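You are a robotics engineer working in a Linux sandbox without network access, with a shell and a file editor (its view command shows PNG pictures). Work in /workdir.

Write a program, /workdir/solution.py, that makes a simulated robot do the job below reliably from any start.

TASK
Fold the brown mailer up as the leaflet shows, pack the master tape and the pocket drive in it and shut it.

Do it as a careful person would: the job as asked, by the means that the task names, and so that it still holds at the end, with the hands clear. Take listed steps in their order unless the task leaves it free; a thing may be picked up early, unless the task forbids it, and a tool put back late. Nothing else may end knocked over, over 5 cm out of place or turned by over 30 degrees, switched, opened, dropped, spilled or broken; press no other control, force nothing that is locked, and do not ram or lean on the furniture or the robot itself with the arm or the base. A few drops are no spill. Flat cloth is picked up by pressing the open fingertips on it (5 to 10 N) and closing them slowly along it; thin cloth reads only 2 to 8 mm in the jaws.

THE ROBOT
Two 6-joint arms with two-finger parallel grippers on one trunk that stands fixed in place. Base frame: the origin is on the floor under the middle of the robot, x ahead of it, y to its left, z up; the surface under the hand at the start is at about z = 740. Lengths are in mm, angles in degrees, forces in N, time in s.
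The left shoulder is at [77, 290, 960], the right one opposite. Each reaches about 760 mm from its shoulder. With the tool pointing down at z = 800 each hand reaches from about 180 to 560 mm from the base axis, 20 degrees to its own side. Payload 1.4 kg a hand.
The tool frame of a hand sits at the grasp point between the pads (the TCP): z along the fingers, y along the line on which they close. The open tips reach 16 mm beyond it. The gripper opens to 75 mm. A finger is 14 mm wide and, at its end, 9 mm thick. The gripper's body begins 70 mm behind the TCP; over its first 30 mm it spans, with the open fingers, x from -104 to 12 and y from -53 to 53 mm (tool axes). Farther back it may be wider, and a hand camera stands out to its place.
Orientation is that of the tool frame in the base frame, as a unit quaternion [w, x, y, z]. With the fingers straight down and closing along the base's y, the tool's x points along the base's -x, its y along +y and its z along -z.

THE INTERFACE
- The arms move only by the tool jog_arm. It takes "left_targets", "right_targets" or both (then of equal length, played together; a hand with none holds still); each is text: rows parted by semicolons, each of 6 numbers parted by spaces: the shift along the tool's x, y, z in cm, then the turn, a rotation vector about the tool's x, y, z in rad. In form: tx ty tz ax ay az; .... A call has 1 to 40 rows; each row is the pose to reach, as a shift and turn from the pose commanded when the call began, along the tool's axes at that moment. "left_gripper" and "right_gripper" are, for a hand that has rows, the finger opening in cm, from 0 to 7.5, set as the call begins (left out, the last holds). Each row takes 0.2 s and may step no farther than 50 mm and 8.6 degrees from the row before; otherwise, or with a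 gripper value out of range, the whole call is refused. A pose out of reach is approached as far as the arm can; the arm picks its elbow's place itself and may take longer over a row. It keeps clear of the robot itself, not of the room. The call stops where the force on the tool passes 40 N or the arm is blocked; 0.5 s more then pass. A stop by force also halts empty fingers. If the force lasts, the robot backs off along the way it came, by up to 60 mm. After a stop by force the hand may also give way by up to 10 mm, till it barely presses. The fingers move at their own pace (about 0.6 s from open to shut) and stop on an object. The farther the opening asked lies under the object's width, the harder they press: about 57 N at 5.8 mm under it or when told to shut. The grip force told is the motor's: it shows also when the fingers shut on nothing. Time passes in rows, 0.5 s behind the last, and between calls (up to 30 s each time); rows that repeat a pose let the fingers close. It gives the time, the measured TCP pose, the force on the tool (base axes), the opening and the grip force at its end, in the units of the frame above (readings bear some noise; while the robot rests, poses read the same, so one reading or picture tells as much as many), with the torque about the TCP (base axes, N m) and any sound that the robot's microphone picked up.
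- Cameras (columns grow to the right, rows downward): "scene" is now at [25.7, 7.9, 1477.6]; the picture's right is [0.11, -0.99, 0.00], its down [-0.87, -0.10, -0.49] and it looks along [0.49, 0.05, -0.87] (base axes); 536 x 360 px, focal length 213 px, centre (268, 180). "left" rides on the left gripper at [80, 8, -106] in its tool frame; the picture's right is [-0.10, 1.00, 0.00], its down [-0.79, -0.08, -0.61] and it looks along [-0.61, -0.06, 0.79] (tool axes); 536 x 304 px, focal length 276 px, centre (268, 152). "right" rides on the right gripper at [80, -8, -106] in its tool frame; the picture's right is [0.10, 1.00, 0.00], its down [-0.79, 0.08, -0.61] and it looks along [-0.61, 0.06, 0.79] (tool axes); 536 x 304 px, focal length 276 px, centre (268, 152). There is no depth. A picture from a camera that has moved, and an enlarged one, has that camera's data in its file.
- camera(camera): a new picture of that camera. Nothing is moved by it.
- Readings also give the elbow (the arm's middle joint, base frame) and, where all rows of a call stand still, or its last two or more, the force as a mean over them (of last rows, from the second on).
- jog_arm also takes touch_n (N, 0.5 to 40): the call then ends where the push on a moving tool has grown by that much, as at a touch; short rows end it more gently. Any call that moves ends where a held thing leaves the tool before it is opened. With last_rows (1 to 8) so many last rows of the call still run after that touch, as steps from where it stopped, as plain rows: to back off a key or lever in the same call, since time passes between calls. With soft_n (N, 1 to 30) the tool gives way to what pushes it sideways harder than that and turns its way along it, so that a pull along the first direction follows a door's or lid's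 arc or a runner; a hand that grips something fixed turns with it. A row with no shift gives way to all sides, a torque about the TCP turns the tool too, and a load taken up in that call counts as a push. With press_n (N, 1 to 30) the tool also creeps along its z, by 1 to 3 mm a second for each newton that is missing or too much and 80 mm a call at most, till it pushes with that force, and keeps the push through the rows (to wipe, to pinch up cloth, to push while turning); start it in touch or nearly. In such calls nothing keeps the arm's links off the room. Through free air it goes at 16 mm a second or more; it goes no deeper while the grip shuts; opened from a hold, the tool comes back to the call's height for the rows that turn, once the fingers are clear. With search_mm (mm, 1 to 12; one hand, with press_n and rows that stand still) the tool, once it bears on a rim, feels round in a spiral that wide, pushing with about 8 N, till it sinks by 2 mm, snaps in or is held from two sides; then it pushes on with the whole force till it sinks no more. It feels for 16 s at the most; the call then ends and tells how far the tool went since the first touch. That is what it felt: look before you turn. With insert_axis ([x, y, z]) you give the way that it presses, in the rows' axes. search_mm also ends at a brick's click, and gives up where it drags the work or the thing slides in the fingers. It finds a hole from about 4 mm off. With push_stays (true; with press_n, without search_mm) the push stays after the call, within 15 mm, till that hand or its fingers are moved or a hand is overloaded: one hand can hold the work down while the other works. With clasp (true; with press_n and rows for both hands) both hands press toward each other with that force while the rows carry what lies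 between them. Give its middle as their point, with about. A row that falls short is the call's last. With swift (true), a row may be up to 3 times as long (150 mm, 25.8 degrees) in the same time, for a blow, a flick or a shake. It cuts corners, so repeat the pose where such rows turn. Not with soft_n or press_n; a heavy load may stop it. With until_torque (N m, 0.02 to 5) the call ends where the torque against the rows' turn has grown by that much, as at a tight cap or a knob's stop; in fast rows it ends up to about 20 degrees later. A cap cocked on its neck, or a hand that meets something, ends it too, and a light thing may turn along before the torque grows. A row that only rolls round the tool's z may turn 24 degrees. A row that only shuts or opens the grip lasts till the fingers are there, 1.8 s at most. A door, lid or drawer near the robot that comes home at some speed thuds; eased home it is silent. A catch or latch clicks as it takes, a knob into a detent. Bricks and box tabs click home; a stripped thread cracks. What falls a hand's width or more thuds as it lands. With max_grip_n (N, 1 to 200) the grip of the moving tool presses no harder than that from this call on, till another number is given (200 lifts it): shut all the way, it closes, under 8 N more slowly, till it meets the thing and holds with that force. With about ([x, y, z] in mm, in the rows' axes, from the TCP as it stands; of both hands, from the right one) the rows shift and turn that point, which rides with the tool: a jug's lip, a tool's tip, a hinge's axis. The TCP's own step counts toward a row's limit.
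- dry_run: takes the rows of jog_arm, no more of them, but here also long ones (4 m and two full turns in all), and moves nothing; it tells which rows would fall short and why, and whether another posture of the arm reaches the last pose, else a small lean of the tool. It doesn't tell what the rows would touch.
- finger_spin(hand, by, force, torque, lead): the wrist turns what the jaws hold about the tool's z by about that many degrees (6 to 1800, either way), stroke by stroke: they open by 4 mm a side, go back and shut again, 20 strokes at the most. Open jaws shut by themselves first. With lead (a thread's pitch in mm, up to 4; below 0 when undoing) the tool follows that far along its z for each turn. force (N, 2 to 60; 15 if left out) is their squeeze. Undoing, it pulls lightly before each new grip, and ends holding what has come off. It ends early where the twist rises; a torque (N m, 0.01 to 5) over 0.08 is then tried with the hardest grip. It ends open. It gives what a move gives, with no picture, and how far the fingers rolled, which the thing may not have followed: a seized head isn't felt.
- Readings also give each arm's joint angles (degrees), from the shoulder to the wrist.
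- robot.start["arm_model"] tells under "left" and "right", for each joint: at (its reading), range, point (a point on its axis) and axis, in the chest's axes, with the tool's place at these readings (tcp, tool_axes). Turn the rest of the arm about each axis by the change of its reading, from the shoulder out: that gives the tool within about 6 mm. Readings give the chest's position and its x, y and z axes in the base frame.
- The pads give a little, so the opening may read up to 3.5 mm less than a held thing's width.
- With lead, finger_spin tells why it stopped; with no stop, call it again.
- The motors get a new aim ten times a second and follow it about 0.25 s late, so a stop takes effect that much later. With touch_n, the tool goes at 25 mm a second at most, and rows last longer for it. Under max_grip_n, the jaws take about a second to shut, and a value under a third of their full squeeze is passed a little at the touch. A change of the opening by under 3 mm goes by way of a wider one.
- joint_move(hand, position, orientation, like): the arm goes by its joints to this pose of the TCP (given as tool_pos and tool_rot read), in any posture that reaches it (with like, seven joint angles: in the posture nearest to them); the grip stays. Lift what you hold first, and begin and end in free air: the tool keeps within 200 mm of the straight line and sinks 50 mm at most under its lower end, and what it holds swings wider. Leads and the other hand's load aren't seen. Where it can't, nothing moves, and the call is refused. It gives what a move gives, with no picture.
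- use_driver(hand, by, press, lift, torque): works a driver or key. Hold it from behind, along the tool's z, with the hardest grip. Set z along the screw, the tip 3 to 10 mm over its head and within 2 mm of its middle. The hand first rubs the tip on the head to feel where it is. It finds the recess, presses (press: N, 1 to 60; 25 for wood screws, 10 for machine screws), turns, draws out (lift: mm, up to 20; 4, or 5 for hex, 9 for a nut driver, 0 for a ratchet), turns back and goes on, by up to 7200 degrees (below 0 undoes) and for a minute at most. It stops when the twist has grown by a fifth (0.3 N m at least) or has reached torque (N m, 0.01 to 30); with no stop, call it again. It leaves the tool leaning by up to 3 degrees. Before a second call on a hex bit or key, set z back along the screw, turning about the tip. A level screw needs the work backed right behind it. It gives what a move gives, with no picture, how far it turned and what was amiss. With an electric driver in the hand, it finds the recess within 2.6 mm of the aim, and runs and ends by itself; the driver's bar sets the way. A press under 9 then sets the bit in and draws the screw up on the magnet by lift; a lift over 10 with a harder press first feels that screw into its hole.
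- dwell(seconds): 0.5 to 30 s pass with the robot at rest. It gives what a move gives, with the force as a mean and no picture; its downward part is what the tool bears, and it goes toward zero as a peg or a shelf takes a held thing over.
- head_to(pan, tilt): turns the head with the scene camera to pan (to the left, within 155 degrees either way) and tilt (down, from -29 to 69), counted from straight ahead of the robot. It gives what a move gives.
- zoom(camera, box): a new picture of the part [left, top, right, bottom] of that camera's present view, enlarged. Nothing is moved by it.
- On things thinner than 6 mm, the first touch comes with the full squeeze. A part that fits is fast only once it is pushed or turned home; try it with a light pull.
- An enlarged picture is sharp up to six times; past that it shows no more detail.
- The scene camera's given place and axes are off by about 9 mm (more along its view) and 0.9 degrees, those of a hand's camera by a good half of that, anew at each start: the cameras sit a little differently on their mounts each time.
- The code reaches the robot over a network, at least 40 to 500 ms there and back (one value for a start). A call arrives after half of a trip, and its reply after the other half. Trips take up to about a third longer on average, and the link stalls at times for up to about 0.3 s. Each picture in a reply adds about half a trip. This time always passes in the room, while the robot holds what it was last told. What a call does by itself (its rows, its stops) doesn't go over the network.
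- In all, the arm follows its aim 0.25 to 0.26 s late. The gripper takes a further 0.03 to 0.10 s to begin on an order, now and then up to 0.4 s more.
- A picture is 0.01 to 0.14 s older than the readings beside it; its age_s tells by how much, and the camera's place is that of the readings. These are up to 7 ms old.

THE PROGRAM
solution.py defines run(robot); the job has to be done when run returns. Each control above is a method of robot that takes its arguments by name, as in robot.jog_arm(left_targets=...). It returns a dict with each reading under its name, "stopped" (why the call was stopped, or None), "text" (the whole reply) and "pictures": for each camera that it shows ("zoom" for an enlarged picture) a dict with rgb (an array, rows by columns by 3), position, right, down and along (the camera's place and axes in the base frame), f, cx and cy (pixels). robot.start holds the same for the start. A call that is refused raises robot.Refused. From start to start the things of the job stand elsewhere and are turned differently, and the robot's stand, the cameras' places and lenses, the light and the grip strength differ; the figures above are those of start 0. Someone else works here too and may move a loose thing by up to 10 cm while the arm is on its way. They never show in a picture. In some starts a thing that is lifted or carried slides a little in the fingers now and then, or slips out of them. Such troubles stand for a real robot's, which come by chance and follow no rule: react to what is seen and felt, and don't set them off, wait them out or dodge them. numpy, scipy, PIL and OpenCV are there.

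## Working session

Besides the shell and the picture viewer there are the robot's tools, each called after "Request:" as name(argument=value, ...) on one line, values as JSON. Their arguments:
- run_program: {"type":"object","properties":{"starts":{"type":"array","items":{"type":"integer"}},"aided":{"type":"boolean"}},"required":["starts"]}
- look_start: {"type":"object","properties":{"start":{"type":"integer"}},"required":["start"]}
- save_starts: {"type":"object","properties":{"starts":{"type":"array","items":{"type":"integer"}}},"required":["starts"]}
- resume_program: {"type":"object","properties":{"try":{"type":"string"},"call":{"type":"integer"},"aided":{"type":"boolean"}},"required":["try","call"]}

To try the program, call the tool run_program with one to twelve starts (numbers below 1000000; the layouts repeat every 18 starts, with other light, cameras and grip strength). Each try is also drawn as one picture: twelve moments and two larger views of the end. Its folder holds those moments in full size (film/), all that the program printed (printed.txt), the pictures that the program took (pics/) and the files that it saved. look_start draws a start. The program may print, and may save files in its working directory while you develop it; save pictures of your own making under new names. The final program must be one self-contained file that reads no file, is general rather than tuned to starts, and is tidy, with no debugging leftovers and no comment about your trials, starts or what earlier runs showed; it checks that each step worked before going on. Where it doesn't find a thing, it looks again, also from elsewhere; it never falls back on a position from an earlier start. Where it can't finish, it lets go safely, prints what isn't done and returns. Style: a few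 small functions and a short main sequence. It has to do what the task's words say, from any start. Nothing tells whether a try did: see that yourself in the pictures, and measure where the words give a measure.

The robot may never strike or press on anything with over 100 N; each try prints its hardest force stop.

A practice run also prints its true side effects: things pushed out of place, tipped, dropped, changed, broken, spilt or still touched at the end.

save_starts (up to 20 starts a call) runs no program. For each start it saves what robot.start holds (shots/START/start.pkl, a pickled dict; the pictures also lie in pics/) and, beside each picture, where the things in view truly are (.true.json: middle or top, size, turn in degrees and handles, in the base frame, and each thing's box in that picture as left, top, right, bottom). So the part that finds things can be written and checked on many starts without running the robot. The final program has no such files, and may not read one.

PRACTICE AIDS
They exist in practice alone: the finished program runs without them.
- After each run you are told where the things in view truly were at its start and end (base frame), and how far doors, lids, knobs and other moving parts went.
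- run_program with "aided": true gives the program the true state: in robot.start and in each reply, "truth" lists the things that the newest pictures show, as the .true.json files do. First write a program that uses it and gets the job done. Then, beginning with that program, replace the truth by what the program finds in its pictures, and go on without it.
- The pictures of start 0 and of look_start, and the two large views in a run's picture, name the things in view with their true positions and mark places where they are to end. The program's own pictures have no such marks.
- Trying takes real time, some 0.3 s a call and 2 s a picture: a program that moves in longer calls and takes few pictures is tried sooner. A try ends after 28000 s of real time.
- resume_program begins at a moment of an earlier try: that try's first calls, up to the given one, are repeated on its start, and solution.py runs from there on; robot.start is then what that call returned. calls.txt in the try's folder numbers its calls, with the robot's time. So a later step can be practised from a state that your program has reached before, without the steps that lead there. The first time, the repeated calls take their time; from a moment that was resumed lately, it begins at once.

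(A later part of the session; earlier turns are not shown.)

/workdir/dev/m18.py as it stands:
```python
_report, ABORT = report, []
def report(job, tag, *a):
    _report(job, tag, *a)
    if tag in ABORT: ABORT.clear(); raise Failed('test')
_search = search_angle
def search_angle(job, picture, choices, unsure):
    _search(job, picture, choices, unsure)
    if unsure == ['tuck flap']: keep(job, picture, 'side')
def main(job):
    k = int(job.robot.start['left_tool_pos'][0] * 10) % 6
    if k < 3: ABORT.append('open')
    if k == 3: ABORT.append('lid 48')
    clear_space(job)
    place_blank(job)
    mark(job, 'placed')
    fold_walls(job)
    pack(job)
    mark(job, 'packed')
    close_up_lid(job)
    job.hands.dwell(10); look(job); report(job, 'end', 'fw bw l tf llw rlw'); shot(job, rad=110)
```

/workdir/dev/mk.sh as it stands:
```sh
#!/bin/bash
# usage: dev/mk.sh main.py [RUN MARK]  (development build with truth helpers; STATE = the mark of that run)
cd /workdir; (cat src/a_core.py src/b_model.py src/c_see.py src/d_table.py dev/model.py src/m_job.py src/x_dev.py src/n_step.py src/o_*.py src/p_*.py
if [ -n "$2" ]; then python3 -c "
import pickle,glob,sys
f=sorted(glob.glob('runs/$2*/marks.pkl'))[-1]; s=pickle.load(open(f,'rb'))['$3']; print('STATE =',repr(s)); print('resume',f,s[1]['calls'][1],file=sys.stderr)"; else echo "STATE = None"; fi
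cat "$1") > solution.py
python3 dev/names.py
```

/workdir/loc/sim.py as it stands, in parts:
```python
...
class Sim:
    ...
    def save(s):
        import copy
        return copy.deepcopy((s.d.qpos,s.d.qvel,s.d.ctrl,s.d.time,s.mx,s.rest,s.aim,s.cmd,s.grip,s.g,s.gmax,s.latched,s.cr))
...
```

```bash
cd /workdir; for d in runs/05[5679]_start*; do s=${d##*start}; echo "== $d L$((s%18))"; grep -E '^(touch|lift|over) .* bw=' $d/log.txt | awk '{ if ($1=="touch") {printf "%s | ", $0} else print }' | sed -E 's/ R \[.*op [0-9.]+ \| lift +#[0-9]+ t=[0-9]+ box [^b]*/ -> /; s/ R \[.*//; s/op 0.0//g; s/#[0-9]+ t=[0-9]+//' | cut -c1-200; done | head -170
```

```text
== runs/055_start54 L0
touch      box [382   1 741] -44/0 bw=0 L [-89.9 204.1  -2.2] F [ 2.  -7.  -3.7] 
touch      box [382   1 741] -44/0 bw=3 L [-90.  203.5  -2.4] F [ 2.  -7.2 -3.6]  -> bw=42 L [-88.8 145.  113.7] F [ 1.8 -5.  -1.3] 
over       box [386   1 741] -45/0 bw=12? l=9 llw=24 L [-107.9  -67.2   76.5] F [ 2.   2.  -3.6] 
over       box [385  -3 742] -47/0 bw=58? l=8 llw=32 L [-95.6 -51.8  76.1] F [ 0.5 -0.5 -2.5] 
== runs/055_start55 L1
touch      box [330   8 741] -37/0 bw=0 L [-87.9 205.6  -1.5] F [ 1.7 -6.9 -3.6] op 0.4 -> bw=2 L [-81.8 123.6 111.3] F [ 0.1 -0.1  2.1] op 0.4
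touch      box [330   8 741] -37/0 bw=2 L [-90.3 204.8  -1.4] F [ 1.9 -6.8 -3.8] op 0.4 -> bw=43 L [-89.  145.7 115.4] F [ 1.3 -5.1 -0.7] op 0.4
over       box [329   7 742] -36/0 bw=12? l=8 llw=33 L [-99.4 -50.5  73.4] F [ 0.7 -0.1 -0.9] op 0.4
== runs/055_start56 L2
touch      box [366   4 741] -49/0 bw=0 L [-90.3 205.3  -1.6] F [ 2.1 -7.3 -3.7] op 0.1
touch      box [367   4 741] -49/0 bw=3 L [-89.4 205.4  -2.1] F [ 1.9 -7.3 -3.5] op 0.1 -> bw=42 L [-89.  148.1 114.4] F [ 1.7 -5.3 -1.2] op 0.1
over       box [364   2 742] -48/0 bw=12? l=8 llw=33 L [-99.7 -53.2  73.9] F [ 0.8 -0.2 -1.7] op 0.1
== runs/055_start57 L3
touch      box [379   6 741] -45/0 bw=0 L [-87.6 205.9  -2.5] F [ 2.  -6.6 -3.4] 
touch      box [379   6 741] -45/0 bw=2 L [-88.3 204.9  -2.6] F [ 1.9 -6.7 -3.5]  -> bw=8 L [-80.8 121.7 110.4] F [ 0.3 -0.8  0.6] 
over       box [378   5 742] -44/0 bw=8? l=9 llw=24 L [-94.8 -50.5  74.9] F [ 0.3 -0.5 -1.6] 
== runs/055_start58 L4
touch      box [358  14 741] -48/0 bw=0 L [-90.2 206.2  -0.6] F [ 1.6 -7.  -3.7] 
touch      box [359  14 741] -48/0 bw=2 L [-89.8 206.4  -0.3] F [ 1.8 -7.3 -3.8]  -> bw=9 L [-82.3 126.  115.2] F [ 0.1 -1.8 -0.8] 
over       box [357  13 742] -48/0 bw=10? l=8 llw=30 L [-96.8 -51.   74.7] F [ 0.3 -0.4 -1.9] 
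== runs/055_start60 L6
touch      box [365  11 741] -47/0 bw=0 L [-88.7 203.4  -1.5] F [ 1.6 -6.9 -3.7] 
touch      box [365  11 741] -47/0 bw=2 L [-88.8 203.   -1.8] F [ 1.7 -6.8 -3.7]  -> bw=9 L [-82.5 120.9 109.4] F [ 0.3 -1.6  1. ] 
touch      box [365  11 741] -47/0 bw=5 L [-87.8 203.5  -1.2] F [ 1.4 -6.8 -3.7]  -> bw=42 L [-88.3 147.6 114. ] F [ 1.7 -5.4 -0.7] 
over       box [365  11 742] -47/0 bw=11? l=8 llw=32 L [-106.4  -56.2   71.9] F [ 1.   0.7 -1.1] 
== runs/055_start64 L10
touch      box [376   8 741] -48/0 bw=0 L [-88.1 205.7  -2.1] F [ 1.8 -6.9 -3.5] op 0.2
touch      box [376   8 741] -48/0 bw=3 L [-87.7 206.   -2.3] F [ 1.7 -7.  -3.4] op 0.2 -> bw=42 L [-87.4 147.9 114.8] F [ 1.5 -5.  -1.4] op 0.2
over       box [376   8 742] -48/0 bw=11? l=8 llw=34 L [-97.1 -51.2  74.9] F [ 0.7 -0.3 -2.1] op 0.2
== runs/055_start68 L14
touch      box [379   4 741] -45/0 bw=0 L [-88.1 203.4  -1.5] F [ 1.7 -6.8 -3.9] op 0.1
touch      box [379   4 741] -45/0 bw=2 L [-88.5 203.1  -1.8] F [ 1.6 -6.6 -3.7] op 0.1 -> bw=8 L [-82.5 130.8 115.2] F [ 0.6 -2.8 -1.5] op 0.1
touch      box [379   4 741] -45/0 bw=5 L [-87.5 203.7  -1.6] F [ 1.7 -6.8 -3.8] op 0.1 -> bw=42 L [-87.4 143.8 114.1] F [ 1.6 -4.9 -1. ] op 0.1
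over       box [383   6 741] -47/0 bw=12? l=13 llw=26 L [-112.7  -64.6   75.4] F [ 2.5  1.5 -4. ] op 0.1
over       box [382   3 742] -48/0 bw=55? l=8 llw=36 L [-97.1 -51.3  74. ] F [ 0.3 -0.3 -1.4] op 0.1
== runs/055_start69 L15
touch      box [397  59 741] -45/0 bw=0 L [-89.  205.4  -0.9] F [ 1.5 -7.5 -3.6] op 0.1
touch      box [397  59 741] -45/0 bw=3 L [-90.7 204.5  -1.1] F [ 1.4 -7.3 -3.7] op 0.1 -> bw=42 L [-93.6 147.5 113.8] F [ 2.  -5.3 -0.8] op 0.1
over       box [397  58 742] -45/0 bw=12? l=9 llw=24 L [-97.6 -49.8  73.7] F [ 0.2 -0.5 -1.3] op 0.1
== runs/055_start71 L17
touch      box [371  22 741] -51/0 bw=0 L [-89.5 206.3  -1.1] F [ 1.6 -7.4 -3.6] 
touch      box [371  22 741] -51/0 bw=3 L [-89.4 205.9  -1.5] F [ 1.8 -7.2 -3.7]  -> bw=42 L [-89.9 149.5 113.3] F [ 1.7 -5.3 -0.6] 
over       box [370  21 742] -51/0 bw=12? l=8 llw=33 L [-101.4  -52.7   72.9] F [ 0.6 -0.1 -1.4] 
== runs/055_start75 L3
touch      box [379   6 741] -45/0 bw=0 L [-88.  204.9  -4. ] F [ 2.  -6.9 -3.6] 
touch      box [379   6 741] -45/0 bw=3 L [-88.7 204.4  -4.4] F [ 2.  -6.5 -3.5]  -> bw=42 L [-88.1 147.4 112.2] F [ 1.8 -5.1 -1.2] 
over       box [378   5 742] -45/0 bw=11? l=8 llw=34 L [-98.7 -52.3  73.7] F [ 0.4  0.  -1.2] 
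== runs/055_start87 L15
touch      box [394  62 741] -45/0 bw=0 L [-90.3 206.7  -1.1] F [ 1.4 -7.5 -3.7] op 0.3
touch      box [395  62 741] -45/0 bw=3 L [-90.4 206.3  -1.4] F [ 1.6 -7.4 -3.6] op 0.3 -> bw=42 L [-90.7 149.7 114.5] F [ 1.8 -5.3 -1.3] op 0.3
over       box [394  62 742] -44/0 bw=11? l=8 llw=33 L [-101.4  -52.8   73.5] F [ 0.8 -0.4 -2. ] op 0.3
== runs/056_start144 L0
touch      box [381   2 741] -44/0 bw=0 L [-89.7 204.2  -2.5] F [ 2.  -7.3 -3.6] 
touch      box [381   2 741] -44/0 bw=2 L [-90.5 203.7  -2.5] F [ 2.1 -7.  -3.9]  -> bw=42 L [-89.5 145.3 114.6] F [ 1.5 -5.1 -1.4] 
over       box [375  -4 742] -41/0 bw=12? l=7 llw=30 L [-102.4  -54.8   73.1] F [ 1.   0.2 -1.5] 
== runs/056_start145 L1
touch      box [332  12 741] -38/0 bw=0 L [-90.1 207.6  -1.2] F [ 2.  -7.5 -3.7]  -> bw=4 L [-83.6 125.1 112.2] F [ 0.2 -0.1  1.5] 
touch      box [332  12 741] -38/0 bw=4 L [-90.2 207.5  -1.5] F [ 2.  -7.3 -3.7]  -> bw=42 L [-88.3 147.4 114.5] F [ 1.3 -4.8 -0.4] 
over       box [332  11 742] -37/0 bw=11? l=10 llw=33 L [-103.6  -54.1   74. ] F [ 1.3  0.6 -1.6] 
== runs/056_start146 L2
touch      box [375  12 741] -51/0 bw=0 L [-89.9 205.2  -1.8] F [ 1.9 -7.1 -3.7] 
touch      box [375  12 741] -51/0 bw=2 L [-88.  205.7  -1.7] F [ 2.  -7.3 -3.7]  -> bw=9 L [-82.7 122.3 110.1] F [ 0.6 -1.4  0.5] 
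over       box [374  11 742] -51/0 bw=9? l=9 llw=26 L [-96.2 -50.1  75.4] F [ 0.3 -0.4 -2.2] 
== runs/056_start147 L3
touch      box [375   3 741] -46/0 bw=0 L [-86.7 203.7  -3.1] F [ 1.9 -6.7 -3.5] 
touch      box [375   3 741] -46/0 bw=2 L [-87.3 203.6  -3.4] F [ 1.9 -6.7 -3.6]  -> bw=8 L [-81.1 121.2 109.2] F [ 0.1 -1.3  0.8] 
over       box [375   2 742] -45/0 bw=9? l=9 llw=26 L [-96.3 -50.   74.4] F [ 0.3 -0.6 -1.5] 
== runs/056_start149 L5
touch      box [376   9 741] -48/0 bw=0 L [-89.9 206.   -2.5] F [ 1.8 -7.  -3.6] 
touch      box [376   9 741] -48/0 bw=3 L [-88.2 206.3  -2.2] F [ 2.  -7.1 -3.7]  -> bw=8 L [-82.6 134.3 114.7] F [ 0.6 -2.6 -1.6] 
over       box [375   8 742] -48/0 bw=10? l=8 llw=32 L [-96.7 -51.   75.1] F [ 0.6 -0.5 -2.2] 
== runs/056_start150 L6
touch      box [360  16 741] -52/0 bw=0 L [-90.7 206.3  -1.4] F [ 1.9 -7.3 -3.8] 
touch      box [360  16 741] -52/0 bw=3 L [-91.6 205.9  -1.1] F [ 1.8 -7.4 -3.8]  -> bw=42 L [-90.2 144.4 114.7] F [ 1.6 -4.6 -1.2] 
over       box [360  15 742] -52/0 bw=11? l=9 llw=32 L [-106.5  -55.7   72.8] F [ 1.5  0.4 -2.4] 
== runs/056_start151 L7
touch      box [369  11 741] -46/0 bw=0 L [-89.4 205.5  -2. ] F [ 1.9 -7.  -3.9] op 0.2
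touch      box [369  11 741] -46/0 bw=3 L [-90.1 204.8  -1.9] F [ 1.8 -7.1 -3.7] op 0.2 -> bw=43 L [-89.1 145.5 114.9] F [ 1.4 -5.1 -1.2] op 0.2
over       box [369  10 742] -45/0 bw=12? l=8 llw=35 L [-98.5 -50.9  75. ] F [ 0.7 -0.4 -2.3] op 0.2
== runs/056_start152 L8
touch      box [365  19 741] -51/0 bw=0 L [-91.2 206.9  -3.9] F [ 1.7 -7.5 -3.6] 
touch      box [365  19 741] -51/0 bw=3 L [-91.5 206.7  -4.1] F [ 1.9 -7.5 -3.7]  -> bw=42 L [-92.1 151.2 112.5] F [ 1.9 -5.4 -1.5] 
over       box [362  17 742] -50/0 bw=11? l=8 llw=34 L [-97.4 -53.2  73.8] F [ 0.  -0.1 -1.2] 
== runs/056_start153 L9
touch      box [378  14 741] -49/0 bw=0 L [-89.3 205.9  -3.7] F [ 1.9 -7.2 -3.5] 
touch      box [378  14 741] -49/0 bw=3 L [-89.5 205.7  -3.3] F [ 1.9 -7.1 -3.6]  -> bw=42 L [-89.4 147.2 113.5] F [ 1.8 -5.  -1.4] 
over       box [376  12 742] -48/0 bw=12? l=7 llw=32 L [-100.6  -52.3   73.7] F [ 0.6 -0.2 -1.6] 
== runs/056_start157 L13
touch      box [365  12 741] -49/0 bw=0 L [-90.8 206.3  -2.8] F [ 2.1 -7.5 -3.6] op 0.4
touch      box [365  12 741] -49/0 bw=3 L [-88.1 206.9  -2.6] F [ 2.2 -7.3 -4. ] op 0.4 -> bw=9 L [-81.5 132.3 113. ] F [ 0.5 -2.3 -1.1] op 0.4
over       box [361   9 742] -47/0 bw=10? l=7 llw=33 L [-98.  -51.2  74.8] F [ 0.4 -0.3 -1.9] op 0.4
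== runs/056_start158 L14
touch      box [382   8 741] -44/0 bw=0 L [-88.4 205.3  -0.9] F [ 1.9 -6.8 -4. ] 
touch      box [383   8 741] -44/0 bw=2 L [-89.4 204.5  -1. ] F [ 1.8 -7.  -3.8]  -> bw=43 L [-89.2 145.9 116. ] F [ 1.6 -5.1 -1.5] 
over       box [381   7 742] -44/0 bw=12? l=8 llw=33 L [-101.9  -52.7   71.5] F [ 0.7  0.1 -0.5] 
== runs/056_start159 L15
touch      box [388  64 741] -44/0 bw=0 L [-88.8 206.8  -0.7] F [ 1.8 -7.5 -3.9] 
touch      box [388  64 741] -44/0 bw=4 L [-90.4 206.2  -0.1] F [ 1.5 -7.6 -3.7]  -> bw=42 L [-91.  145.1 114.9] F [ 1.7 -4.6 -0.9] 
over       box [388  63 742] -43/0 bw=12? l=8 llw=33 L [-104.5  -53.6   72.6] F [ 0.8  0.1 -1.4] 
== runs/057_start158 L14
touch      box [381   7 741] -44/0 bw=0 L [-90.4 204.9  -1.2] F [ 1.9 -6.9 -3.9] 
touch      box [381   7 741] -44/0 bw=3 L [-88.6 205.5  -1.2] F [ 1.7 -7.1 -3.6]  -> bw=42 L [-88.3 148.  114.4] F [ 1.8 -5.  -1. ] 
over       box [378   4 742] -43/0 bw=12? l=8 llw=32 L [-102.8  -54.6   73.5] F [ 1.   0.5 -1.8] 
== runs/057_start162 L0
touch      box [389   0 741] -42/0 bw=0 L [-90.2 204.1  -2.3] F [ 1.9 -7.2 -3.7] op 0.1
touch      box [389   0 741] -42/0 bw=3 L [-89.5 204.6  -2. ] F [ 1.8 -7.1 -3.5] op 0.1 -> bw=42 L [-89.  147.7 113.6] F [ 1.7 -5.3 -0.9] op 0.1
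over       box [388  -1 742] -42/0 bw=12? l=8 llw=32 L [-101.4  -51.9   73.4] F [ 0.6 -0.3 -1.4] op 0.1
== runs/057_start165 L3
touch      box [377   6 741] -46/0 bw=0 L [-86.7 204.9  -2.7] F [ 2.  -6.8 -3.5] op 0.1
touch      box [377   6 741] -46/0 bw=2 L [-87.5 204.4  -2.8] F [ 2.  -6.6 -3.5] op 0.1 -> bw=9 L [-82.  120.9 111.7] F [ 0.4 -1.  -0. ] op 0.1
over       box [376   5 742] -45/0 bw=9? l=9 llw=27 L [-94.8 -51.4  76. ] F [ 0.6 -0.6 -2.3] op 0.1
== runs/057_start166 L4
touch      box [356  18 741] -49/0 bw=0 L [-90.  206.9  -0.2] F [ 1.8 -7.4 -3.6] op 0.2
touch      box [356  18 741] -49/0 bw=3 L [-88.9 206.6  -0.2] F [ 1.8 -7.2 -3.8] op 0.2 -> bw=42 L [-89.5 148.9 115.7] F [ 1.8 -5.2 -1.1] op 0.2
over       box [349  12 742] -46/0 bw=11? l=7 llw=31 L [-104.3  -54.8   72.4] F [ 0.8  0.3 -1.2] op 0.2
== runs/057_start168 L6
touch      box [363  16 741] -51/0 bw=0 L [-90.  206.   -0.7] F [ 1.6 -7.4 -3.6] op 0.2
touch      box [363  16 741] -51/0 bw=3 L [-90.8 205.4  -1. ] F [ 1.9 -7.2 -3.6] op 0.2 -> bw=42 L [-89.8 145.3 114.6] F [ 1.4 -4.8 -0.9] op 0.2
over       box [361  14 741] -50/0 bw=12? l=11 llw=44 L [-109.6  -67.5   74.6] F [ 1.7  2.5 -3.3] op 0.2
== runs/057_start169 L7
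touch      box [373  10 741] -45/0 bw=0 L [-88.1 204.8  -2. ] F [ 1.9 -7.  -3.7] op 0.3
touch      box [373  10 741] -45/0 bw=2 L [-90.5 203.6  -1.9] F [ 1.9 -7.  -3.9] op 0.3 -> bw=42 L [-89.6 146.7 114.5] F [ 1.7 -5.3 -1.3] op 0.3
over       box [372   9 742] -45/0 bw=12? l=8 llw=32 L [-98.2 -51.4  75.1] F [ 0.6 -0.3 -2.3] op 0.3
== runs/057_start172 L10
touch      box [379  13 741] -48/0 bw=0 L [-88.7 205.9  -2.1] F [ 1.8 -6.7 -3.5] op 0.4
touch      box [380  13 741] -48/0 bw=2 L [-87.9 205.9  -1.8] F [ 1.7 -7.  -3.4] op 0.4 -> bw=9 L [-80.8 121.9 111.3] F [ 0.2 -0.9  0.1] op 0.4
touch      box [380  13 741] -48/0 bw=5 L [-87.7 205.8  -1.6] F [ 1.8 -6.9 -3.5] op 0.4 -> bw=9 L [-83.  120.7 111.6] F [ 0.1 -1.   0.3] op 0.4
touch      box [380  13 741] -48/0 bw=5 L [-87.1 206.1  -1.9] F [ 1.8 -6.8 -3.6] op 0.4 -> bw=10 L [-80.1 125.7 112.5] F [ 0.3 -1.8 -0.4] op 0.4
touch      box [380  13 741] -48/0 bw=5 L [-87.3 206.1  -2. ] F [ 1.9 -6.9 -3.5] op 0.4 -> bw=10 L [-80.8 131.3 115.2] F [ 0.7 -2.3 -1.7] op 0.4
touch      box [380  13 741] -48/0 bw=5 L [-87.6 205.8  -1.6] F [ 1.9 -7.  -3.6] op 0.4 -> bw=42 L [-88.  148.4 114.6] F [ 1.7 -5.  -1.1] op 0.4
over       box [387  14 741] -50/0 bw=12? l=10 llw=26 L [-110.5  -65.6   73. ] F [ 1.8  2.1 -2.1] op 0.4
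over       box [385  11 742] -51/0 bw=57? l=7 llw=36 L [-97.  -51.6  74. ] F [ 0.4 -0.5 -1.5] op 0.4
== runs/057_start173 L11
touch      box [374   9 741] -49/0 bw=0 L [-87.5 204.8  -2. ] F [ 1.7 -6.8 -3.6] 
touch      box [374   9 741] -49/0 bw=2 L [-89.5 203.9  -1.8] F [ 1.5 -6.6 -3.8]  -> bw=9 L [-81.7 120.2 111.6] F [ 0.3 -1.2 -0.1] 
over       box [367   4 742] -46/0 bw=10? l=7 llw=27 L [-97.1 -54.   74.3] F [ 0.1 -0.  -1.4] 
== runs/057_start174 L12
touch      box [374  12 741] -48/0 bw=0 L [-87.7 204.7  -3.8] F [ 1.8 -6.6 -3.7] 
touch      box [374  12 741] -48/0 bw=3 L [-88.5 203.7  -3.5] F [ 2.  -6.9 -3.7]  -> bw=42 L [-88.4 146.8 112.2] F [ 1.9 -5.  -0.9] 
over       box [374  11 742] -47/0 bw=11? l=8 llw=33 L [-101.3  -51.8   73.3] F [ 0.8 -0.1 -1.5] 
== runs/057_start176 L14
touch      box [368   5 741] -45/0 bw=0 L [-88.6 204.   -1.3] F [ 1.8 -6.9 -3.7] op 0.3
touch      box [368   5 741] -45/0 bw=2 L [-89.2 203.5  -0.9] F [ 1.7 -6.9 -3.8] op 0.3 -> bw=42 L [-89.1 145.8 115.4] F [ 1.6 -5.3 -1.1] op 0.3
over       box [366   3 741] -44/0 bw=12? l=8 llw=32 L [-101.7  -53.3   72.9] F [ 0.9  0.1 -1.3] op 0.3
== runs/057_start178 L16
touch      box [342   9 741] -41/0 bw=0 L [-87.5 205.   -3. ] F [ 1.9 -6.7 -3.6] op 0.1 -> bw=2 L [-80.7 122.  110.8] F [ 0.  -0.3  0.9] op 0.1
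touch      box [342   9 741] -41/0 bw=3 L [-87.3 204.9  -2.6] F [ 1.7 -6.3 -3.7] op 0.1 -> bw=9 L [-80.3 128.5 113.9] F [ 0.4 -2.  -0.7] op 0.1
over       box [340   7 742] -40/0 bw=10? l=8 llw=32 L [-95.4 -51.5  74.9] F [ 0.2 -0.2 -1.3] op 0.1
== runs/057_start179 L17
touch      box [365  18 741] -51/0 bw=0 L [-90.9 207.8  -0.9] F [ 1.9 -7.6 -3.5] op 0.2
touch      box [365  18 741] -51/0 bw=3 L [-89.9 208.   -1. ] F [ 1.9 -7.5 -3.6] op 0.2 -> bw=42 L [-89.7 147.6 114.4] F [ 1.7 -4.9 -1. ] op 0.2
over       box [364  16 742] -51/0 bw=11? l=9 llw=33 L [-102.3  -54.4   71.9] F [ 0.6  0.1 -0.8] op 0.2
== runs/059_start1009 L1
touch      box [325  26 741] -38/0 bw=0 L [-88.1 201.4  -1.8] F [ 1.5 -6.2 -3.7]  -> bw=4 L [-82.3 118.6 112.8] F [ 0.2 -0.2  0.9] 
touch      box [325  26 741] -38/0 bw=3 L [-86.9 201.9  -1.9] F [ 1.5 -6.3 -3.9]  -> bw=7 L [-83.6 133.  115.9] F [ 0.8 -3.3 -1.2] 
touch      box [325  26 741] -38/0 bw=5 L [-87.1 202.1  -1.5] F [ 1.4 -6.1 -3.8]  -> bw=43 L [-86.8 143.9 115.2] F [ 1.5 -5.3 -0.6] 
over       box [330  28 741] -40/0 bw=13? l=14 llw=28 L [-109.3  -67.    77.3] F [ 2.9  2.5 -4.2] 
over       box [329  26 742] -41/0 bw=54? l=8 llw=35 L [-96.8 -50.6  74.6] F [ 0.2 -0.2 -1.3] 
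== runs/059_start1013 L5
touch      box [370   7 741] -48/0 bw=0 L [-90.2 206.9  -2.9] F [ 1.9 -7.3 -3.5]  -> bw=3 L [-84.9 121.  109.3] F [ 0.2 -0.3  0.7] 
touch      box [371   7 741] -48/0 bw=3 L [-90.1 206.9  -2.8] F [ 2.  -7.2 -3.6]  -> bw=42 L [-88.9 148.7 113.8] F [ 1.4 -5.2 -1.1] 
over       box [370   6 742] -47/0 bw=12? l=8 llw=34 L [-99.  -50.   74.5] F [ 0.8 -0.5 -2.1] 
== runs/059_start1020 L12
touch      box [372   7 741] -50/0 bw=0 L [-87.8 202.8  -3.1] F [ 1.6 -6.5 -3.6] op 0.3 -> bw=2 L [-81.4 114.7 107.8] F [ 0.1 -0.1  1. ] op 0.3
touch      box [372   7 741] -50/0 bw=2 L [-87.1 202.8  -2.9] F [ 1.7 -6.7 -3.7] op 0.3 -> bw=8 L [-81.8 118.2 107.3] F [ 0.6 -1.   1.2] op 0.3
over       box [371   7 742] -49/0 bw=8? l=9 llw=21 L [-93.9 -51.4  75.5] F [ 0.2 -0.2 -1.9] op 0.3
== runs/059_start1021 L13
touch      box [373   8 741] -49/0 bw=0 L [-88.8 206.2  -2.8] F [ 2.1 -7.3 -3.8] op 0.3 -> bw=4 L [-81.2 118.  108.3] F [ 0.2 -0.   0.8] op 0.3
touch      box [373   8 741] -49/0 bw=3 L [-90.8 205.1  -2.7] F [ 2.1 -7.3 -3.8] op 0.3 -> bw=43 L [-90.7 146.1 114.4] F [ 1.5 -5.  -1.4] op 0.3
```

```bash
cd /workdir; cat runs/058_start1009/printed.txt | head -20; ls runs/058_start1009/pics | tr '\n' ' '; cat dev/w1.py | head -60
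```

```text
Setback: the mailer is not to be made out
Setback: the mailer is not to be made out
Setback: the mailer is not to be made out
Setback: the fingers missed the lid
Setback: the mailer is not to be made out
Stopped: could not fold the right wall. Not done: fold its walls; pack the master tape and the pocket drive; shut the lid.
000_left.json 000_left.png 000_right.json 000_right.png 000_scene.json 000_scene.png 006_scene.json 006_scene.png 007_zoom.json 007_zoom.png 011_right.json 011_right.png 014_right.json 014_right.png 016_right.json 016_right.png 019_right.json 019_right.png 021_right.json 021_right.png 025_left.json 025_left.png 028_left.json 028_left.png 030_left.json 030_left.png 033_left.json 033_left.png 036_left.json 036_left.png 040_scene.json 040_scene.png 041_zoom.json 041_zoom.png 042_scene.json 042_scene.png 043_zoom.json 043_zoom.png 045_zoom.json 045_zoom.png 048_right.json 048_right.png 057_zoom.json 057_zoom.png 060_zoom.json 060_zoom.png 063_right.json 063_right.png 072_zoom.json 072_zoom.png 080_zoom.json 080_zoom.png 088_zoom.json 088_zoom.png 095_zoom.json 095_zoom.png 109_zoom.json 109_zoom.png 121_zoom.json 121_zoom.png 125_zoom.json 125_zoom.png 133_zoom.json 133_zoom.png 141_zoom.json 141_zoom.png 149_zoom.json 149_zoom.png 157_zoom.json 157_zoom.png 171_zoom.json 171_zoom.png 184_zoom.json 184_zoom.png 197_zoom.json 197_zoom.png 218_zoom.json 218_zoom.png 239_zoom.json 239_zoom.png 245_zoom.json 245_zoom.png 246_zoom.json 246_zoom.png 253_zoom.json 253_zoom.png 254_zoom.json 254_zoom.png 267_zoom.json 267_zoom.png 273_zoom.json 273_zoom.png 274_zoom.json 274_zoom.png 281_zoom.json 281_zoom.png 282_zoom.json 282_zoom.png 295_zoom.json 295_zoom.png 301_zoom.json 301_zoom.png 302_zoom.json 302_zoom.png 309_zoom.json 309_zoom.png 310_zoom.json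 310_zoom.png 322_zoom.json 322_zoom.png 332_zoom.json 332_zoom.png 333_zoom.json 333_zoom.png 346_zoom.json 346_zoom.png 352_zoom.json 352_zoom.png 353_zoom.json 353_zoom.png 359_zoom.json 359_zoom.png 360_zoom.json 360_zoom.png # offline test of look(): python3 dev/w1.py FILE mode
import sys,pickle,glob,re,time,json
exec(open(sys.argv[1]).read()); cv2.setNumThreads(1)
def loadp(f):
    rgb,free,p,R,fo,c,bp,bR,ang,T=pickle.load(open(f,'rb'))
    P=Picture(dict(rgb=rgb,right=R[:,0],down=R[:,1],along=R[:,2],position=p,f=fo,cx=c[0]+.5,cy=c[1]+.5)); P.free=np.float32(free); return P,Frame(bp,bR),ang,T
class J(Job):
    def __init__(s,P,box,ang): s.P,s.box,s.angle=P,box,dict(ang)
    def close_up(s,*a): return s.P
def looks(pat):
    for d in sorted(glob.glob(pat)):
        stage='start'; prev=''
        for l in open(d+'/log.txt'):
            if l.startswith('MARK'): stage=l.split()[1]
            m=re.match(r'look +#(\d+) fit (\S+)',l)
            if m: yield d,int(m[1]),float(m[2]),stage,prev,l
            if not l.startswith((' ','MARK')): prev=l.split()[0]
rng=np.random.default_rng(1); mode=sys.argv[2]; n=bad=0; t0=time.time()
if mode=='lid':
  for d,k,f,stage,prev,l in looks('runs/05[5-7]_start*'):
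    if prev!='tucked' or f<.8: continue
    P,box,ang,T=loadp('%s/look%03d.pkl'%(d,k))
    for _ in range(3):
        a={**ang,'back wall':91,'tuck flap':88,'front wall':84,'lid':91 if 'new' in sys.argv[1] else 8}
        j=J(P,shifted(box,rng.uniform(-1,1,3)*(12,18,4)),a); look(j,{'lid':(40,96)}); n+=1
        e=box.inverse()(j.box.p)
        if np.abs(e).max()>3.5 or abs(j.angle['lid']+j.angle['back wall']-ang['lid']-ang['back wall'])>5: bad+=1; print(d[5:],k,e.round(),round(j.angle['lid']),round(ang['lid']),flush=True)
if mode=='all':
  for i,(d,k,f,stage,prev,l) in enumerate(looks('runs/05[5-7]_start*')):
    if not .6<f<.87: continue
    P,box,ang,T=loadp('%s/look%03d.pkl'%(d,k))
    j=J(P,shifted(box,rng.uniform(-1,1,3)*(12,18,4)),ang); look(j,{'back wall':(56,100)} if stage in('back','ears','tray','packed') else {}); n+=1
    e=box.inverse()(j.box.p)
    if np.abs(e).max()>3.5: bad+=1; print(d[5:],k,stage,prev,f,e.round(),round(j.angle['back wall']),round(ang['back wall']),flush=True)
print(sys.argv[1:],bad,'of',n,'in',round(time.time()-t0),'s')
if mode=='two':
  for d,k,f,stage,prev,l in looks('runs/05[4-7]_start*'):
    if prev not in('tucked','shut') and not (stage=='wings' and prev=='FAILED'): continue
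    P,box,ang,T=loadp('%s/look%03d.pkl'%(d,k)); out=[]
    for rg in (76,96),(36,68):
        j=J(P,shifted(box,rng.uniform(-1,1,3)*(2,2,1)),{**ang,'back wall':91,'tuck flap':88,'front wall':84}); s=measure(j,P,{'lid':rg}); out+=['%.2f l=%.0f'%(s,j.angle['lid'])]
    if prev!='shut': print(d[5:],k,prev,'true',T['lid']['now'],'|',' | '.join(out),flush=True)
if mode=='merit':
  for d,k,f,stage,prev,l in looks('runs/05[3-7]_start*'):
    if prev not in('tucked',): continue
    P,box,ang,T=loadp('%s/look%03d.pkl'%(d,k)); out=[]
    L=open(d+'/log.txt').read().split('\n'); i=next(i for i,x in enumerate(L) if x+'\n'==l); h=next(x for x in L[i::-1] if x.startswith('home'))
    for rg in (76,96),(36,68):
        j=J(P,shifted(box,rng.uniform(-1,1,3)*(2,2,1)),{**ang,'back wall':91,'tuck flap':88,'front wall':84}); s=measure(j,P,{'lid':rg})
        fr=P.seen(j.panels()); E=Edges(P,fr); E.match(fr,3); sc=E.score(fr,np.zeros((1,2)),1.)[:,0]
        out+=[(len(sc),sc.mean(),(sc-.3).sum(),j.angle['lid'])]
    print(d[5:],k,'true',T['lid']['now'],'|',' | '.join('%d %.2f %.0f l=%.0f'%o for o in out),'| d %.2f'%(out[0][1]-out[1][1]),re.search(r' l=\S+',h)[0],re.search(r'R \[[^]]*\]',h)[0],flush=True)
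if mode=='pre':
  rows=[]
  for d,k,f,stage,prev,l in looks('runs/05[3-7]_start*'):
    if prev not in('tucked',) or f<.6: continue
    P,box,ang,T=loadp('%s/look%03d.pkl'%(d,k)); out=[]
    for _ in range(3):
        j=J(P,shifted(box,rng.uniform(-1,1,3)*(12,18,4)),{**ang,'back wall':91,'tuck flap':88,'front wall':84,'lid':91})
        j.box=likely_places(j,P,{'lid':0},24)[0]; m={}
```

```bash
cd /workdir; python3 -c "
from PIL import Image
ns=[121,125,133,141,149,157,171,184,197,218,239,245]
im=Image.new('RGB',(536*4,360*3))
for i,n in enumerate(ns): im.paste(Image.open('runs/058_start1009/pics/%03d_zoom.png'%n),(536*(i%4),360*(i//4)))
im.resize((1608,810)).save('pics/s.png')"; ls runs/058_start1009/film
```

```text
00_0s.png
01_18s.png
02_64s.png
03_83s.png
04_125s.png
05_161s.png
06_233s.png
07_292s.png
08_413s.png
09_519s.png
10_678s.png
11_722s.png
```

View /workdir/pics/s.png

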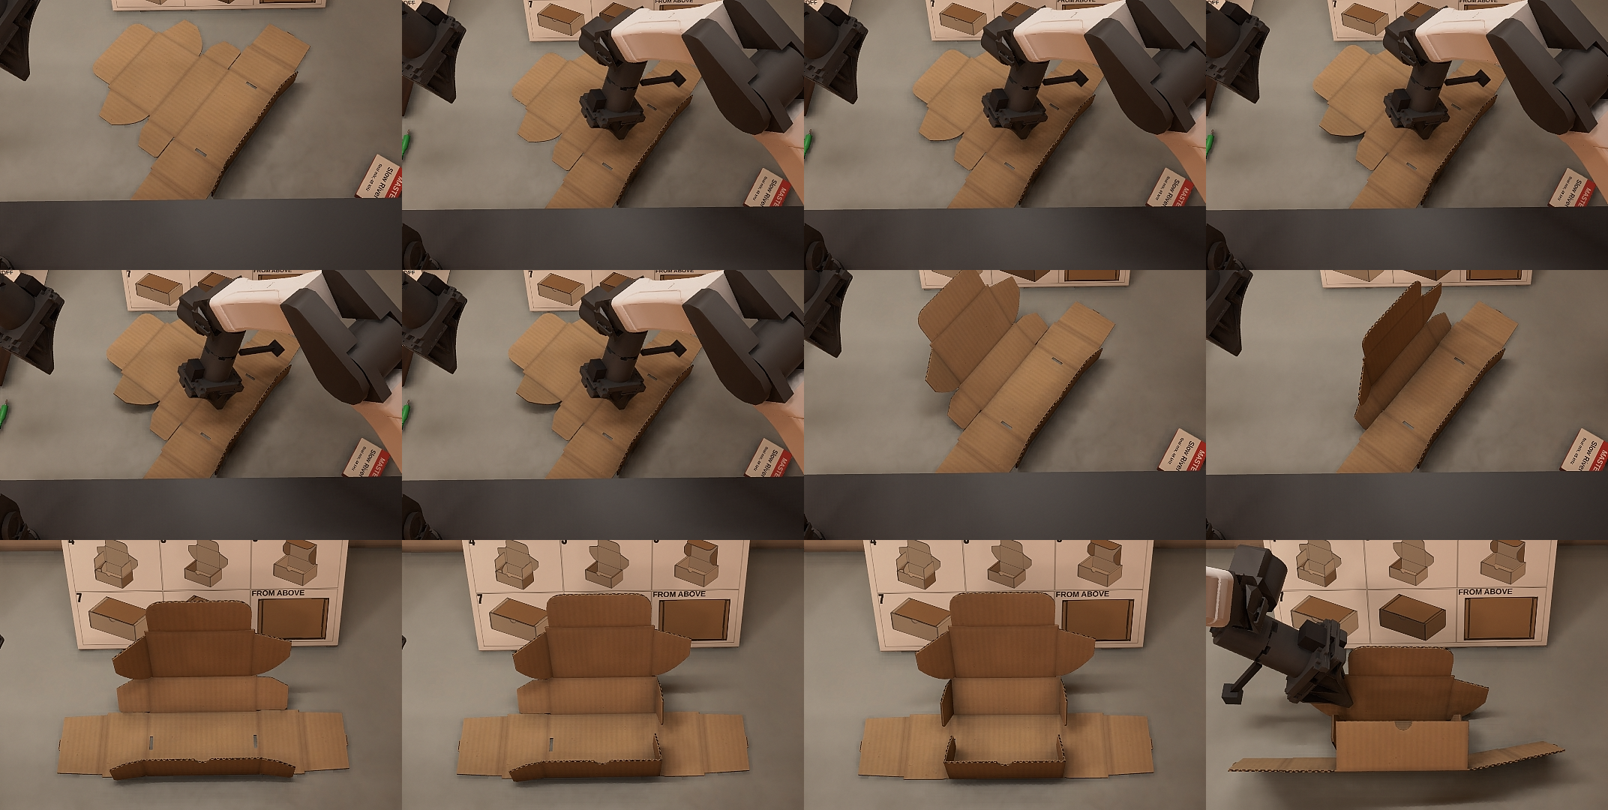

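```bash
cd /workdir; dev/mk.sh dev/m18.py
```

```text
undefined: none
```

Request:
run_program(starts=[199,200,201,203,204,206,208,210,211,213,214,215], aided=true)

```text
start 199: the program ran to its end; ended at 996 s after 467 calls; force stops 0; side effects: none; picture: runs/060_start199/film.png
truly, at the start (base frame, mm): brown mailer middle [296.0, 113.0, 742.0], turned 178.0 degrees; master tape middle [210.0, -247.0, 748.0], turned 146.0 degrees; brown mailer inside top [296.0, 109.0, 743.0], turned 178.0 degrees; pocket drive middle [340.0, -332.0, 748.0], turned -95.0 degrees; brown mailer tuck flap middle [287.0, -126.0, 742.0], turned to 0.0 degrees (shut 90.0, open 0.0); green plug middle [323.0, 441.0, 746.0], turned -90.0 degrees; green plug middle [323.0, 483.0, 746.0], turned -90.0 degrees; green synth lead middle [228.0, 462.0, 743.0]; red plug middle [323.0, 530.0, 746.0], turned -90.0 degrees; brown mailer lid middle [290.0, -49.0, 742.0], turned to -0.0 degrees (shut 90.0, open 0.0); brown mailer left lid wing middle [384.0, -53.0, 742.0], turned to -0.0 degrees (shut 90.0, open 0.0); red synth lead middle [228.0, 551.0, 743.0]; red plug middle [323.0, 572.0, 746.0], turned -90.0 degrees; brown mailer right lid wing middle [196.0, -46.0, 742.0], turned to 0.0 degrees (shut 90.0, open 0.0); white plug middle [324.0, 619.0, 746.0], turned -90.0 degrees; brown mailer back wall middle [293.0, 31.0, 742.0], turned to -0.1 degrees (shut 90.0, open 0.0)
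truly, at the end (base frame, mm): brown mailer middle [384.0, 13.0, 741.0], turned -92.0 degrees; brown mailer inside top [388.0, 13.0, 743.0], turned -92.0 degrees; brown mailer left wall top middle [387.0, 94.0, 803.0], turned to 80.2 degrees (shut 90.0, open 0.0); brown mailer left front ear middle [358.0, 95.0, 770.0], turned to 89.5 degrees (shut 90.0, open 0.0); brown mailer left outer wall middle [387.0, 97.0, 772.0], turned to 89.6 degrees (shut 90.0, open 0.0); brown mailer right wall top middle [381.0, -67.0, 803.0], turned to 79.7 degrees (shut 90.0, open 0.0); green plug middle [323.0, 441.0, 746.0], turned -90.0 degrees; brown mailer left inner wall middle [387.0, 90.0, 774.0], turned to 99.0 degrees (shut 90.0, open 0.0); brown mailer left lid wing middle [389.0, 82.0, 778.0], turned to 99.2 degrees (shut 90.0, open 0.0); brown mailer left back ear middle [416.0, 92.0, 771.0], turned to 89.5 degrees (shut 90.0, open 0.0); brown mailer right front ear middle [352.0, -66.0, 770.0], turned to 89.5 degrees (shut 90.0, open 0.0); brown mailer right outer wall middle [381.0, -70.0, 772.0], turned to 89.6 degrees (shut 90.0, open 0.0); brown mailer right inner wall middle [381.0, -63.0, 774.0], turned to 99.5 degrees (shut 90.0, open 0.0); brown mailer right lid wing middle [384.0, -59.0, 778.0], turned to 89.2 degrees (shut 90.0, open 0.0); brown mailer right back ear middle [410.0, -68.0, 771.0], turned to 89.5 degrees (shut 90.0, open 0.0); green synth lead middle [228.0, 462.0, 743.0]
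truly, parts that move: brown mailer tuck flap turns from 90 (shut) to 0 (open) degrees: 0 at the start, -5.2 to 125.9 on the way, 86.8 at the end; brown mailer lid turns from 90 (shut) to 0 (open) degrees: -0 at the start, -37.4 to 92.7 on the way, 92.6 at the end; brown mailer left lid wing turns from 90 (shut) to 0 (open) degrees: -0 at the start, -23.5 to 169.6 on the way, 99.2 at the end; brown mailer right lid wing turns from 90 (shut) to 0 (open) degrees: 0 at the start, -0.5 to 172 on the way, 89.2 at the end; brown mailer back wall turns from 90 (shut) to 0 (open) degrees: -0.1 at the start, -0.1 to 91.4 on the way, 90 at the end; brown mailer front wall turns from 90 (shut) to 0 (open) degrees: -0 at the start, -0 to 144.7 on the way, 90.5 at the end; brown mailer left front ear turns from 90 (shut) to 0 (open) degrees: -0 at the start, -18 to 169.3 on the way, 89.5 at the end; brown mailer right front ear turns from 90 (shut) to 0 (open) degrees: -0 at the start, -18 to 165 on the way, 89.5 at the end

start 200: the program ran to its end; ended at 886 s after 409 calls; force stops 0; side effects: none; picture: runs/060_start200/film.png
truly, at the start (base frame, mm): brown mailer middle [425.0, 170.0, 742.0], turned -146.0 degrees; master tape middle [354.0, -300.0, 748.0], turned 8.0 degrees; brown mailer inside top [427.0, 167.0, 743.0], turned -146.0 degrees; pocket drive middle [643.0, -224.0, 748.0], turned -132.0 degrees; brown mailer right outer wall middle [330.0, 107.0, 742.0], turned to -0.0 degrees (shut 90.0, open 0.0); brown mailer right wall top middle [302.0, 88.0, 742.0], turned to -0.0 degrees (shut 90.0, open 0.0); brown mailer right front ear middle [295.0, 180.0, 742.0], turned to -0.0 degrees (shut 90.0, open 0.0); brown mailer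 right inner wall middle [274.0, 70.0, 742.0], turned to -0.0 degrees (shut 90.0, open 0.0); brown mailer right back ear middle [384.0, 47.0, 742.0], turned to -0.0 degrees (shut 90.0, open 0.0); brown mailer front wall middle [379.0, 238.0, 742.0], turned to -0.0 degrees (shut 90.0, open 0.0); brown mailer back wall middle [470.0, 102.0, 742.0], turned to -0.1 degrees (shut 90.0, open 0.0); brown mailer right lid wing middle [437.0, -17.0, 742.0], turned to -0.0 degrees (shut 90.0, open 0.0); brown mailer lid middle [515.0, 35.0, 742.0], turned to -0.0 degrees (shut 90.0, open 0.0); brown mailer left front ear middle [465.0, 294.0, 742.0], turned to -0.0 degrees (shut 90.0, open 0.0); brown mailer left outer wall middle [519.0, 234.0, 742.0], turned to -0.0 degrees (shut 90.0, open 0.0); brown mailer left back ear middle [555.0, 160.0, 742.0], turned to -0.0 degrees (shut 90.0, open 0.0)
truly, at the end (base frame, mm): brown mailer middle [384.0, 12.0, 741.0], turned -89.0 degrees; brown mailer inside top [388.0, 12.0, 743.0], turned -89.0 degrees; brown mailer left wall top middle [383.0, 92.0, 803.0], turned to 80.8 degrees (shut 90.0, open 0.0); brown mailer left front ear middle [353.0, 91.0, 771.0], turned to 89.8 degrees (shut 90.0, open 0.0); brown mailer left outer wall middle [383.0, 95.0, 772.0], turned to 89.6 degrees (shut 90.0, open 0.0); brown mailer left inner wall middle [383.0, 88.0, 774.0], turned to 98.5 degrees (shut 90.0, open 0.0); brown mailer left lid wing middle [384.0, 80.0, 778.0], turned to 100.9 degrees (shut 90.0, open 0.0); brown mailer right wall top middle [385.0, -68.0, 803.0], turned to 80.5 degrees (shut 90.0, open 0.0); brown mailer left back ear middle [411.0, 92.0, 770.0], turned to 89.5 degrees (shut 90.0, open 0.0); brown mailer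 right front ear middle [356.0, -69.0, 771.0], turned to 89.8 degrees (shut 90.0, open 0.0); brown mailer right outer wall middle [386.0, -72.0, 772.0], turned to 89.6 degrees (shut 90.0, open 0.0); brown mailer right inner wall middle [385.0, -65.0, 774.0], turned to 98.7 degrees (shut 90.0, open 0.0); green synth lead middle [378.0, 462.0, 743.0]; brown mailer right lid wing middle [387.0, -56.0, 778.0], turned to 101.0 degrees (shut 90.0, open 0.0); brown mailer right back ear middle [414.0, -68.0, 770.0], turned to 89.5 degrees (shut 90.0, open 0.0); brown mailer lid middle [385.0, 12.0, 800.0], turned to 91.8 degrees (shut 90.0, open 0.0)
truly, parts that move: brown mailer right outer wall turns from 90 (shut) to 0 (open) degrees: -0 at the start, -0.1 to 90.4 on the way, 89.6 at the end; brown mailer right wall top turns from 90 (shut) to 0 (open) degrees: -0 at the start, -0.4 to 97.8 on the way, 80.5 at the end; brown mailer right front ear turns from 90 (shut) to 0 (open) degrees: -0 at the start, -20.9 to 169.5 on the way, 89.8 at the end; brown mailer right inner wall turns from 90 (shut) to 0 (open) degrees: -0 at the start, -0.1 to 113.4 on the way, 98.7 at the end; brown mailer right back ear turns from 90 (shut) to 0 (open) degrees: -0 at the start, -0.4 to 145.2 on the way, 89.5 at the end; brown mailer front wall turns from 90 (shut) to 0 (open) degrees: -0 at the start, -0 to 145.8 on the way, 89.5 at the end; brown mailer back wall turns from 90 (shut) to 0 (open) degrees: -0.1 at the start, -0.1 to 91.4 on the way, 90.9 at the end; brown mailer right lid wing turns from 90 (shut) to 0 (open) degrees: -0 at the start, -0.9 to 171.9 on the way, 101 at the end

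start 201: the program ran to its end; ended at 1124 s after 558 calls; force stops 0; side effects: none; picture: runs/060_start201/film.png
truly, at the start (base frame, mm): brown mailer middle [311.0, 96.0, 742.0], turned 54.0 degrees; master tape middle [423.0, -137.0, 748.0], turned -99.0 degrees; brown mailer inside top [308.0, 98.0, 743.0], turned 54.0 degrees; pocket drive middle [607.0, 62.0, 748.0], turned -12.0 degrees; brown mailer right outer wall middle [378.0, 187.0, 742.0], turned to -0.0 degrees (shut 90.0, open 0.0); brown mailer right back ear middle [306.0, 226.0, 742.0], turned to -0.0 degrees (shut 90.0, open 0.0); brown mailer right wall top middle [398.0, 215.0, 742.0], turned to -0.0 degrees (shut 90.0, open 0.0); brown mailer left front ear middle [315.0, -35.0, 742.0], turned to -0.0 degrees (shut 90.0, open 0.0); brown mailer right inner wall middle [418.0, 241.0, 742.0], turned to -0.0 degrees (shut 90.0, open 0.0); brown mailer back wall middle [245.0, 144.0, 742.0], turned to -0.1 degrees (shut 90.0, open 0.0); brown mailer left inner wall middle [204.0, -50.0, 742.0], turned to -0.0 degrees (shut 90.0, open 0.0); brown mailer right front ear middle [436.0, 131.0, 742.0], turned to 0.0 degrees (shut 90.0, open 0.0); brown mailer left wall top middle [223.0, -24.0, 742.0], turned to -0.0 degrees (shut 90.0, open 0.0); brown mailer right lid wing middle [236.0, 268.0, 742.0], turned to -0.0 degrees (shut 90.0, open 0.0); brown mailer left outer wall middle [243.0, 4.0, 742.0], turned to -0.0 degrees (shut 90.0, open 0.0); brown mailer front wall middle [377.0, 47.0, 742.0], turned to -0.0 degrees (shut 90.0, open 0.0)
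truly, at the end (base frame, mm): brown mailer middle [394.0, 14.0, 741.0], turned -91.0 degrees; brown mailer inside top [398.0, 14.0, 743.0], turned -91.0 degrees; brown mailer left wall top middle [395.0, 95.0, 803.0], turned to 78.2 degrees (shut 90.0, open 0.0); brown mailer left outer wall middle [395.0, 98.0, 772.0], turned to 89.7 degrees (shut 90.0, open 0.0); brown mailer left inner wall middle [395.0, 91.0, 774.0], turned to 101.0 degrees (shut 90.0, open 0.0); brown mailer left lid wing middle [397.0, 82.0, 778.0], turned to 100.8 degrees (shut 90.0, open 0.0); mailer leaflet middle [460.0, 471.0, 873.0], turned -42.0 degrees; brown mailer right wall top middle [393.0, -66.0, 803.0], turned to 78.9 degrees (shut 90.0, open 0.0); brown mailer left back ear middle [424.0, 94.0, 770.0], turned to 89.5 degrees (shut 90.0, open 0.0); brown mailer right outer wall middle [393.0, -69.0, 772.0], turned to 89.6 degrees (shut 90.0, open 0.0); brown mailer right inner wall middle [393.0, -62.0, 774.0], turned to 100.3 degrees (shut 90.0, open 0.0); brown mailer right lid wing middle [394.0, -53.0, 778.0], turned to 102.8 degrees (shut 90.0, open 0.0); brown mailer right back ear middle [421.0, -66.0, 770.0], turned to 89.5 degrees (shut 90.0, open 0.0); brown mailer lid middle [394.0, 14.0, 800.0], turned to 91.6 degrees (shut 90.0, open 0.0); brown mailer front wall middle [342.0, 15.0, 772.0], turned to 89.4 degrees (shut 90.0, open 0.0); brown mailer tuck flap middle [345.0, 15.0, 771.0], turned to 87.9 degrees (shut 90.0, open 0.0)
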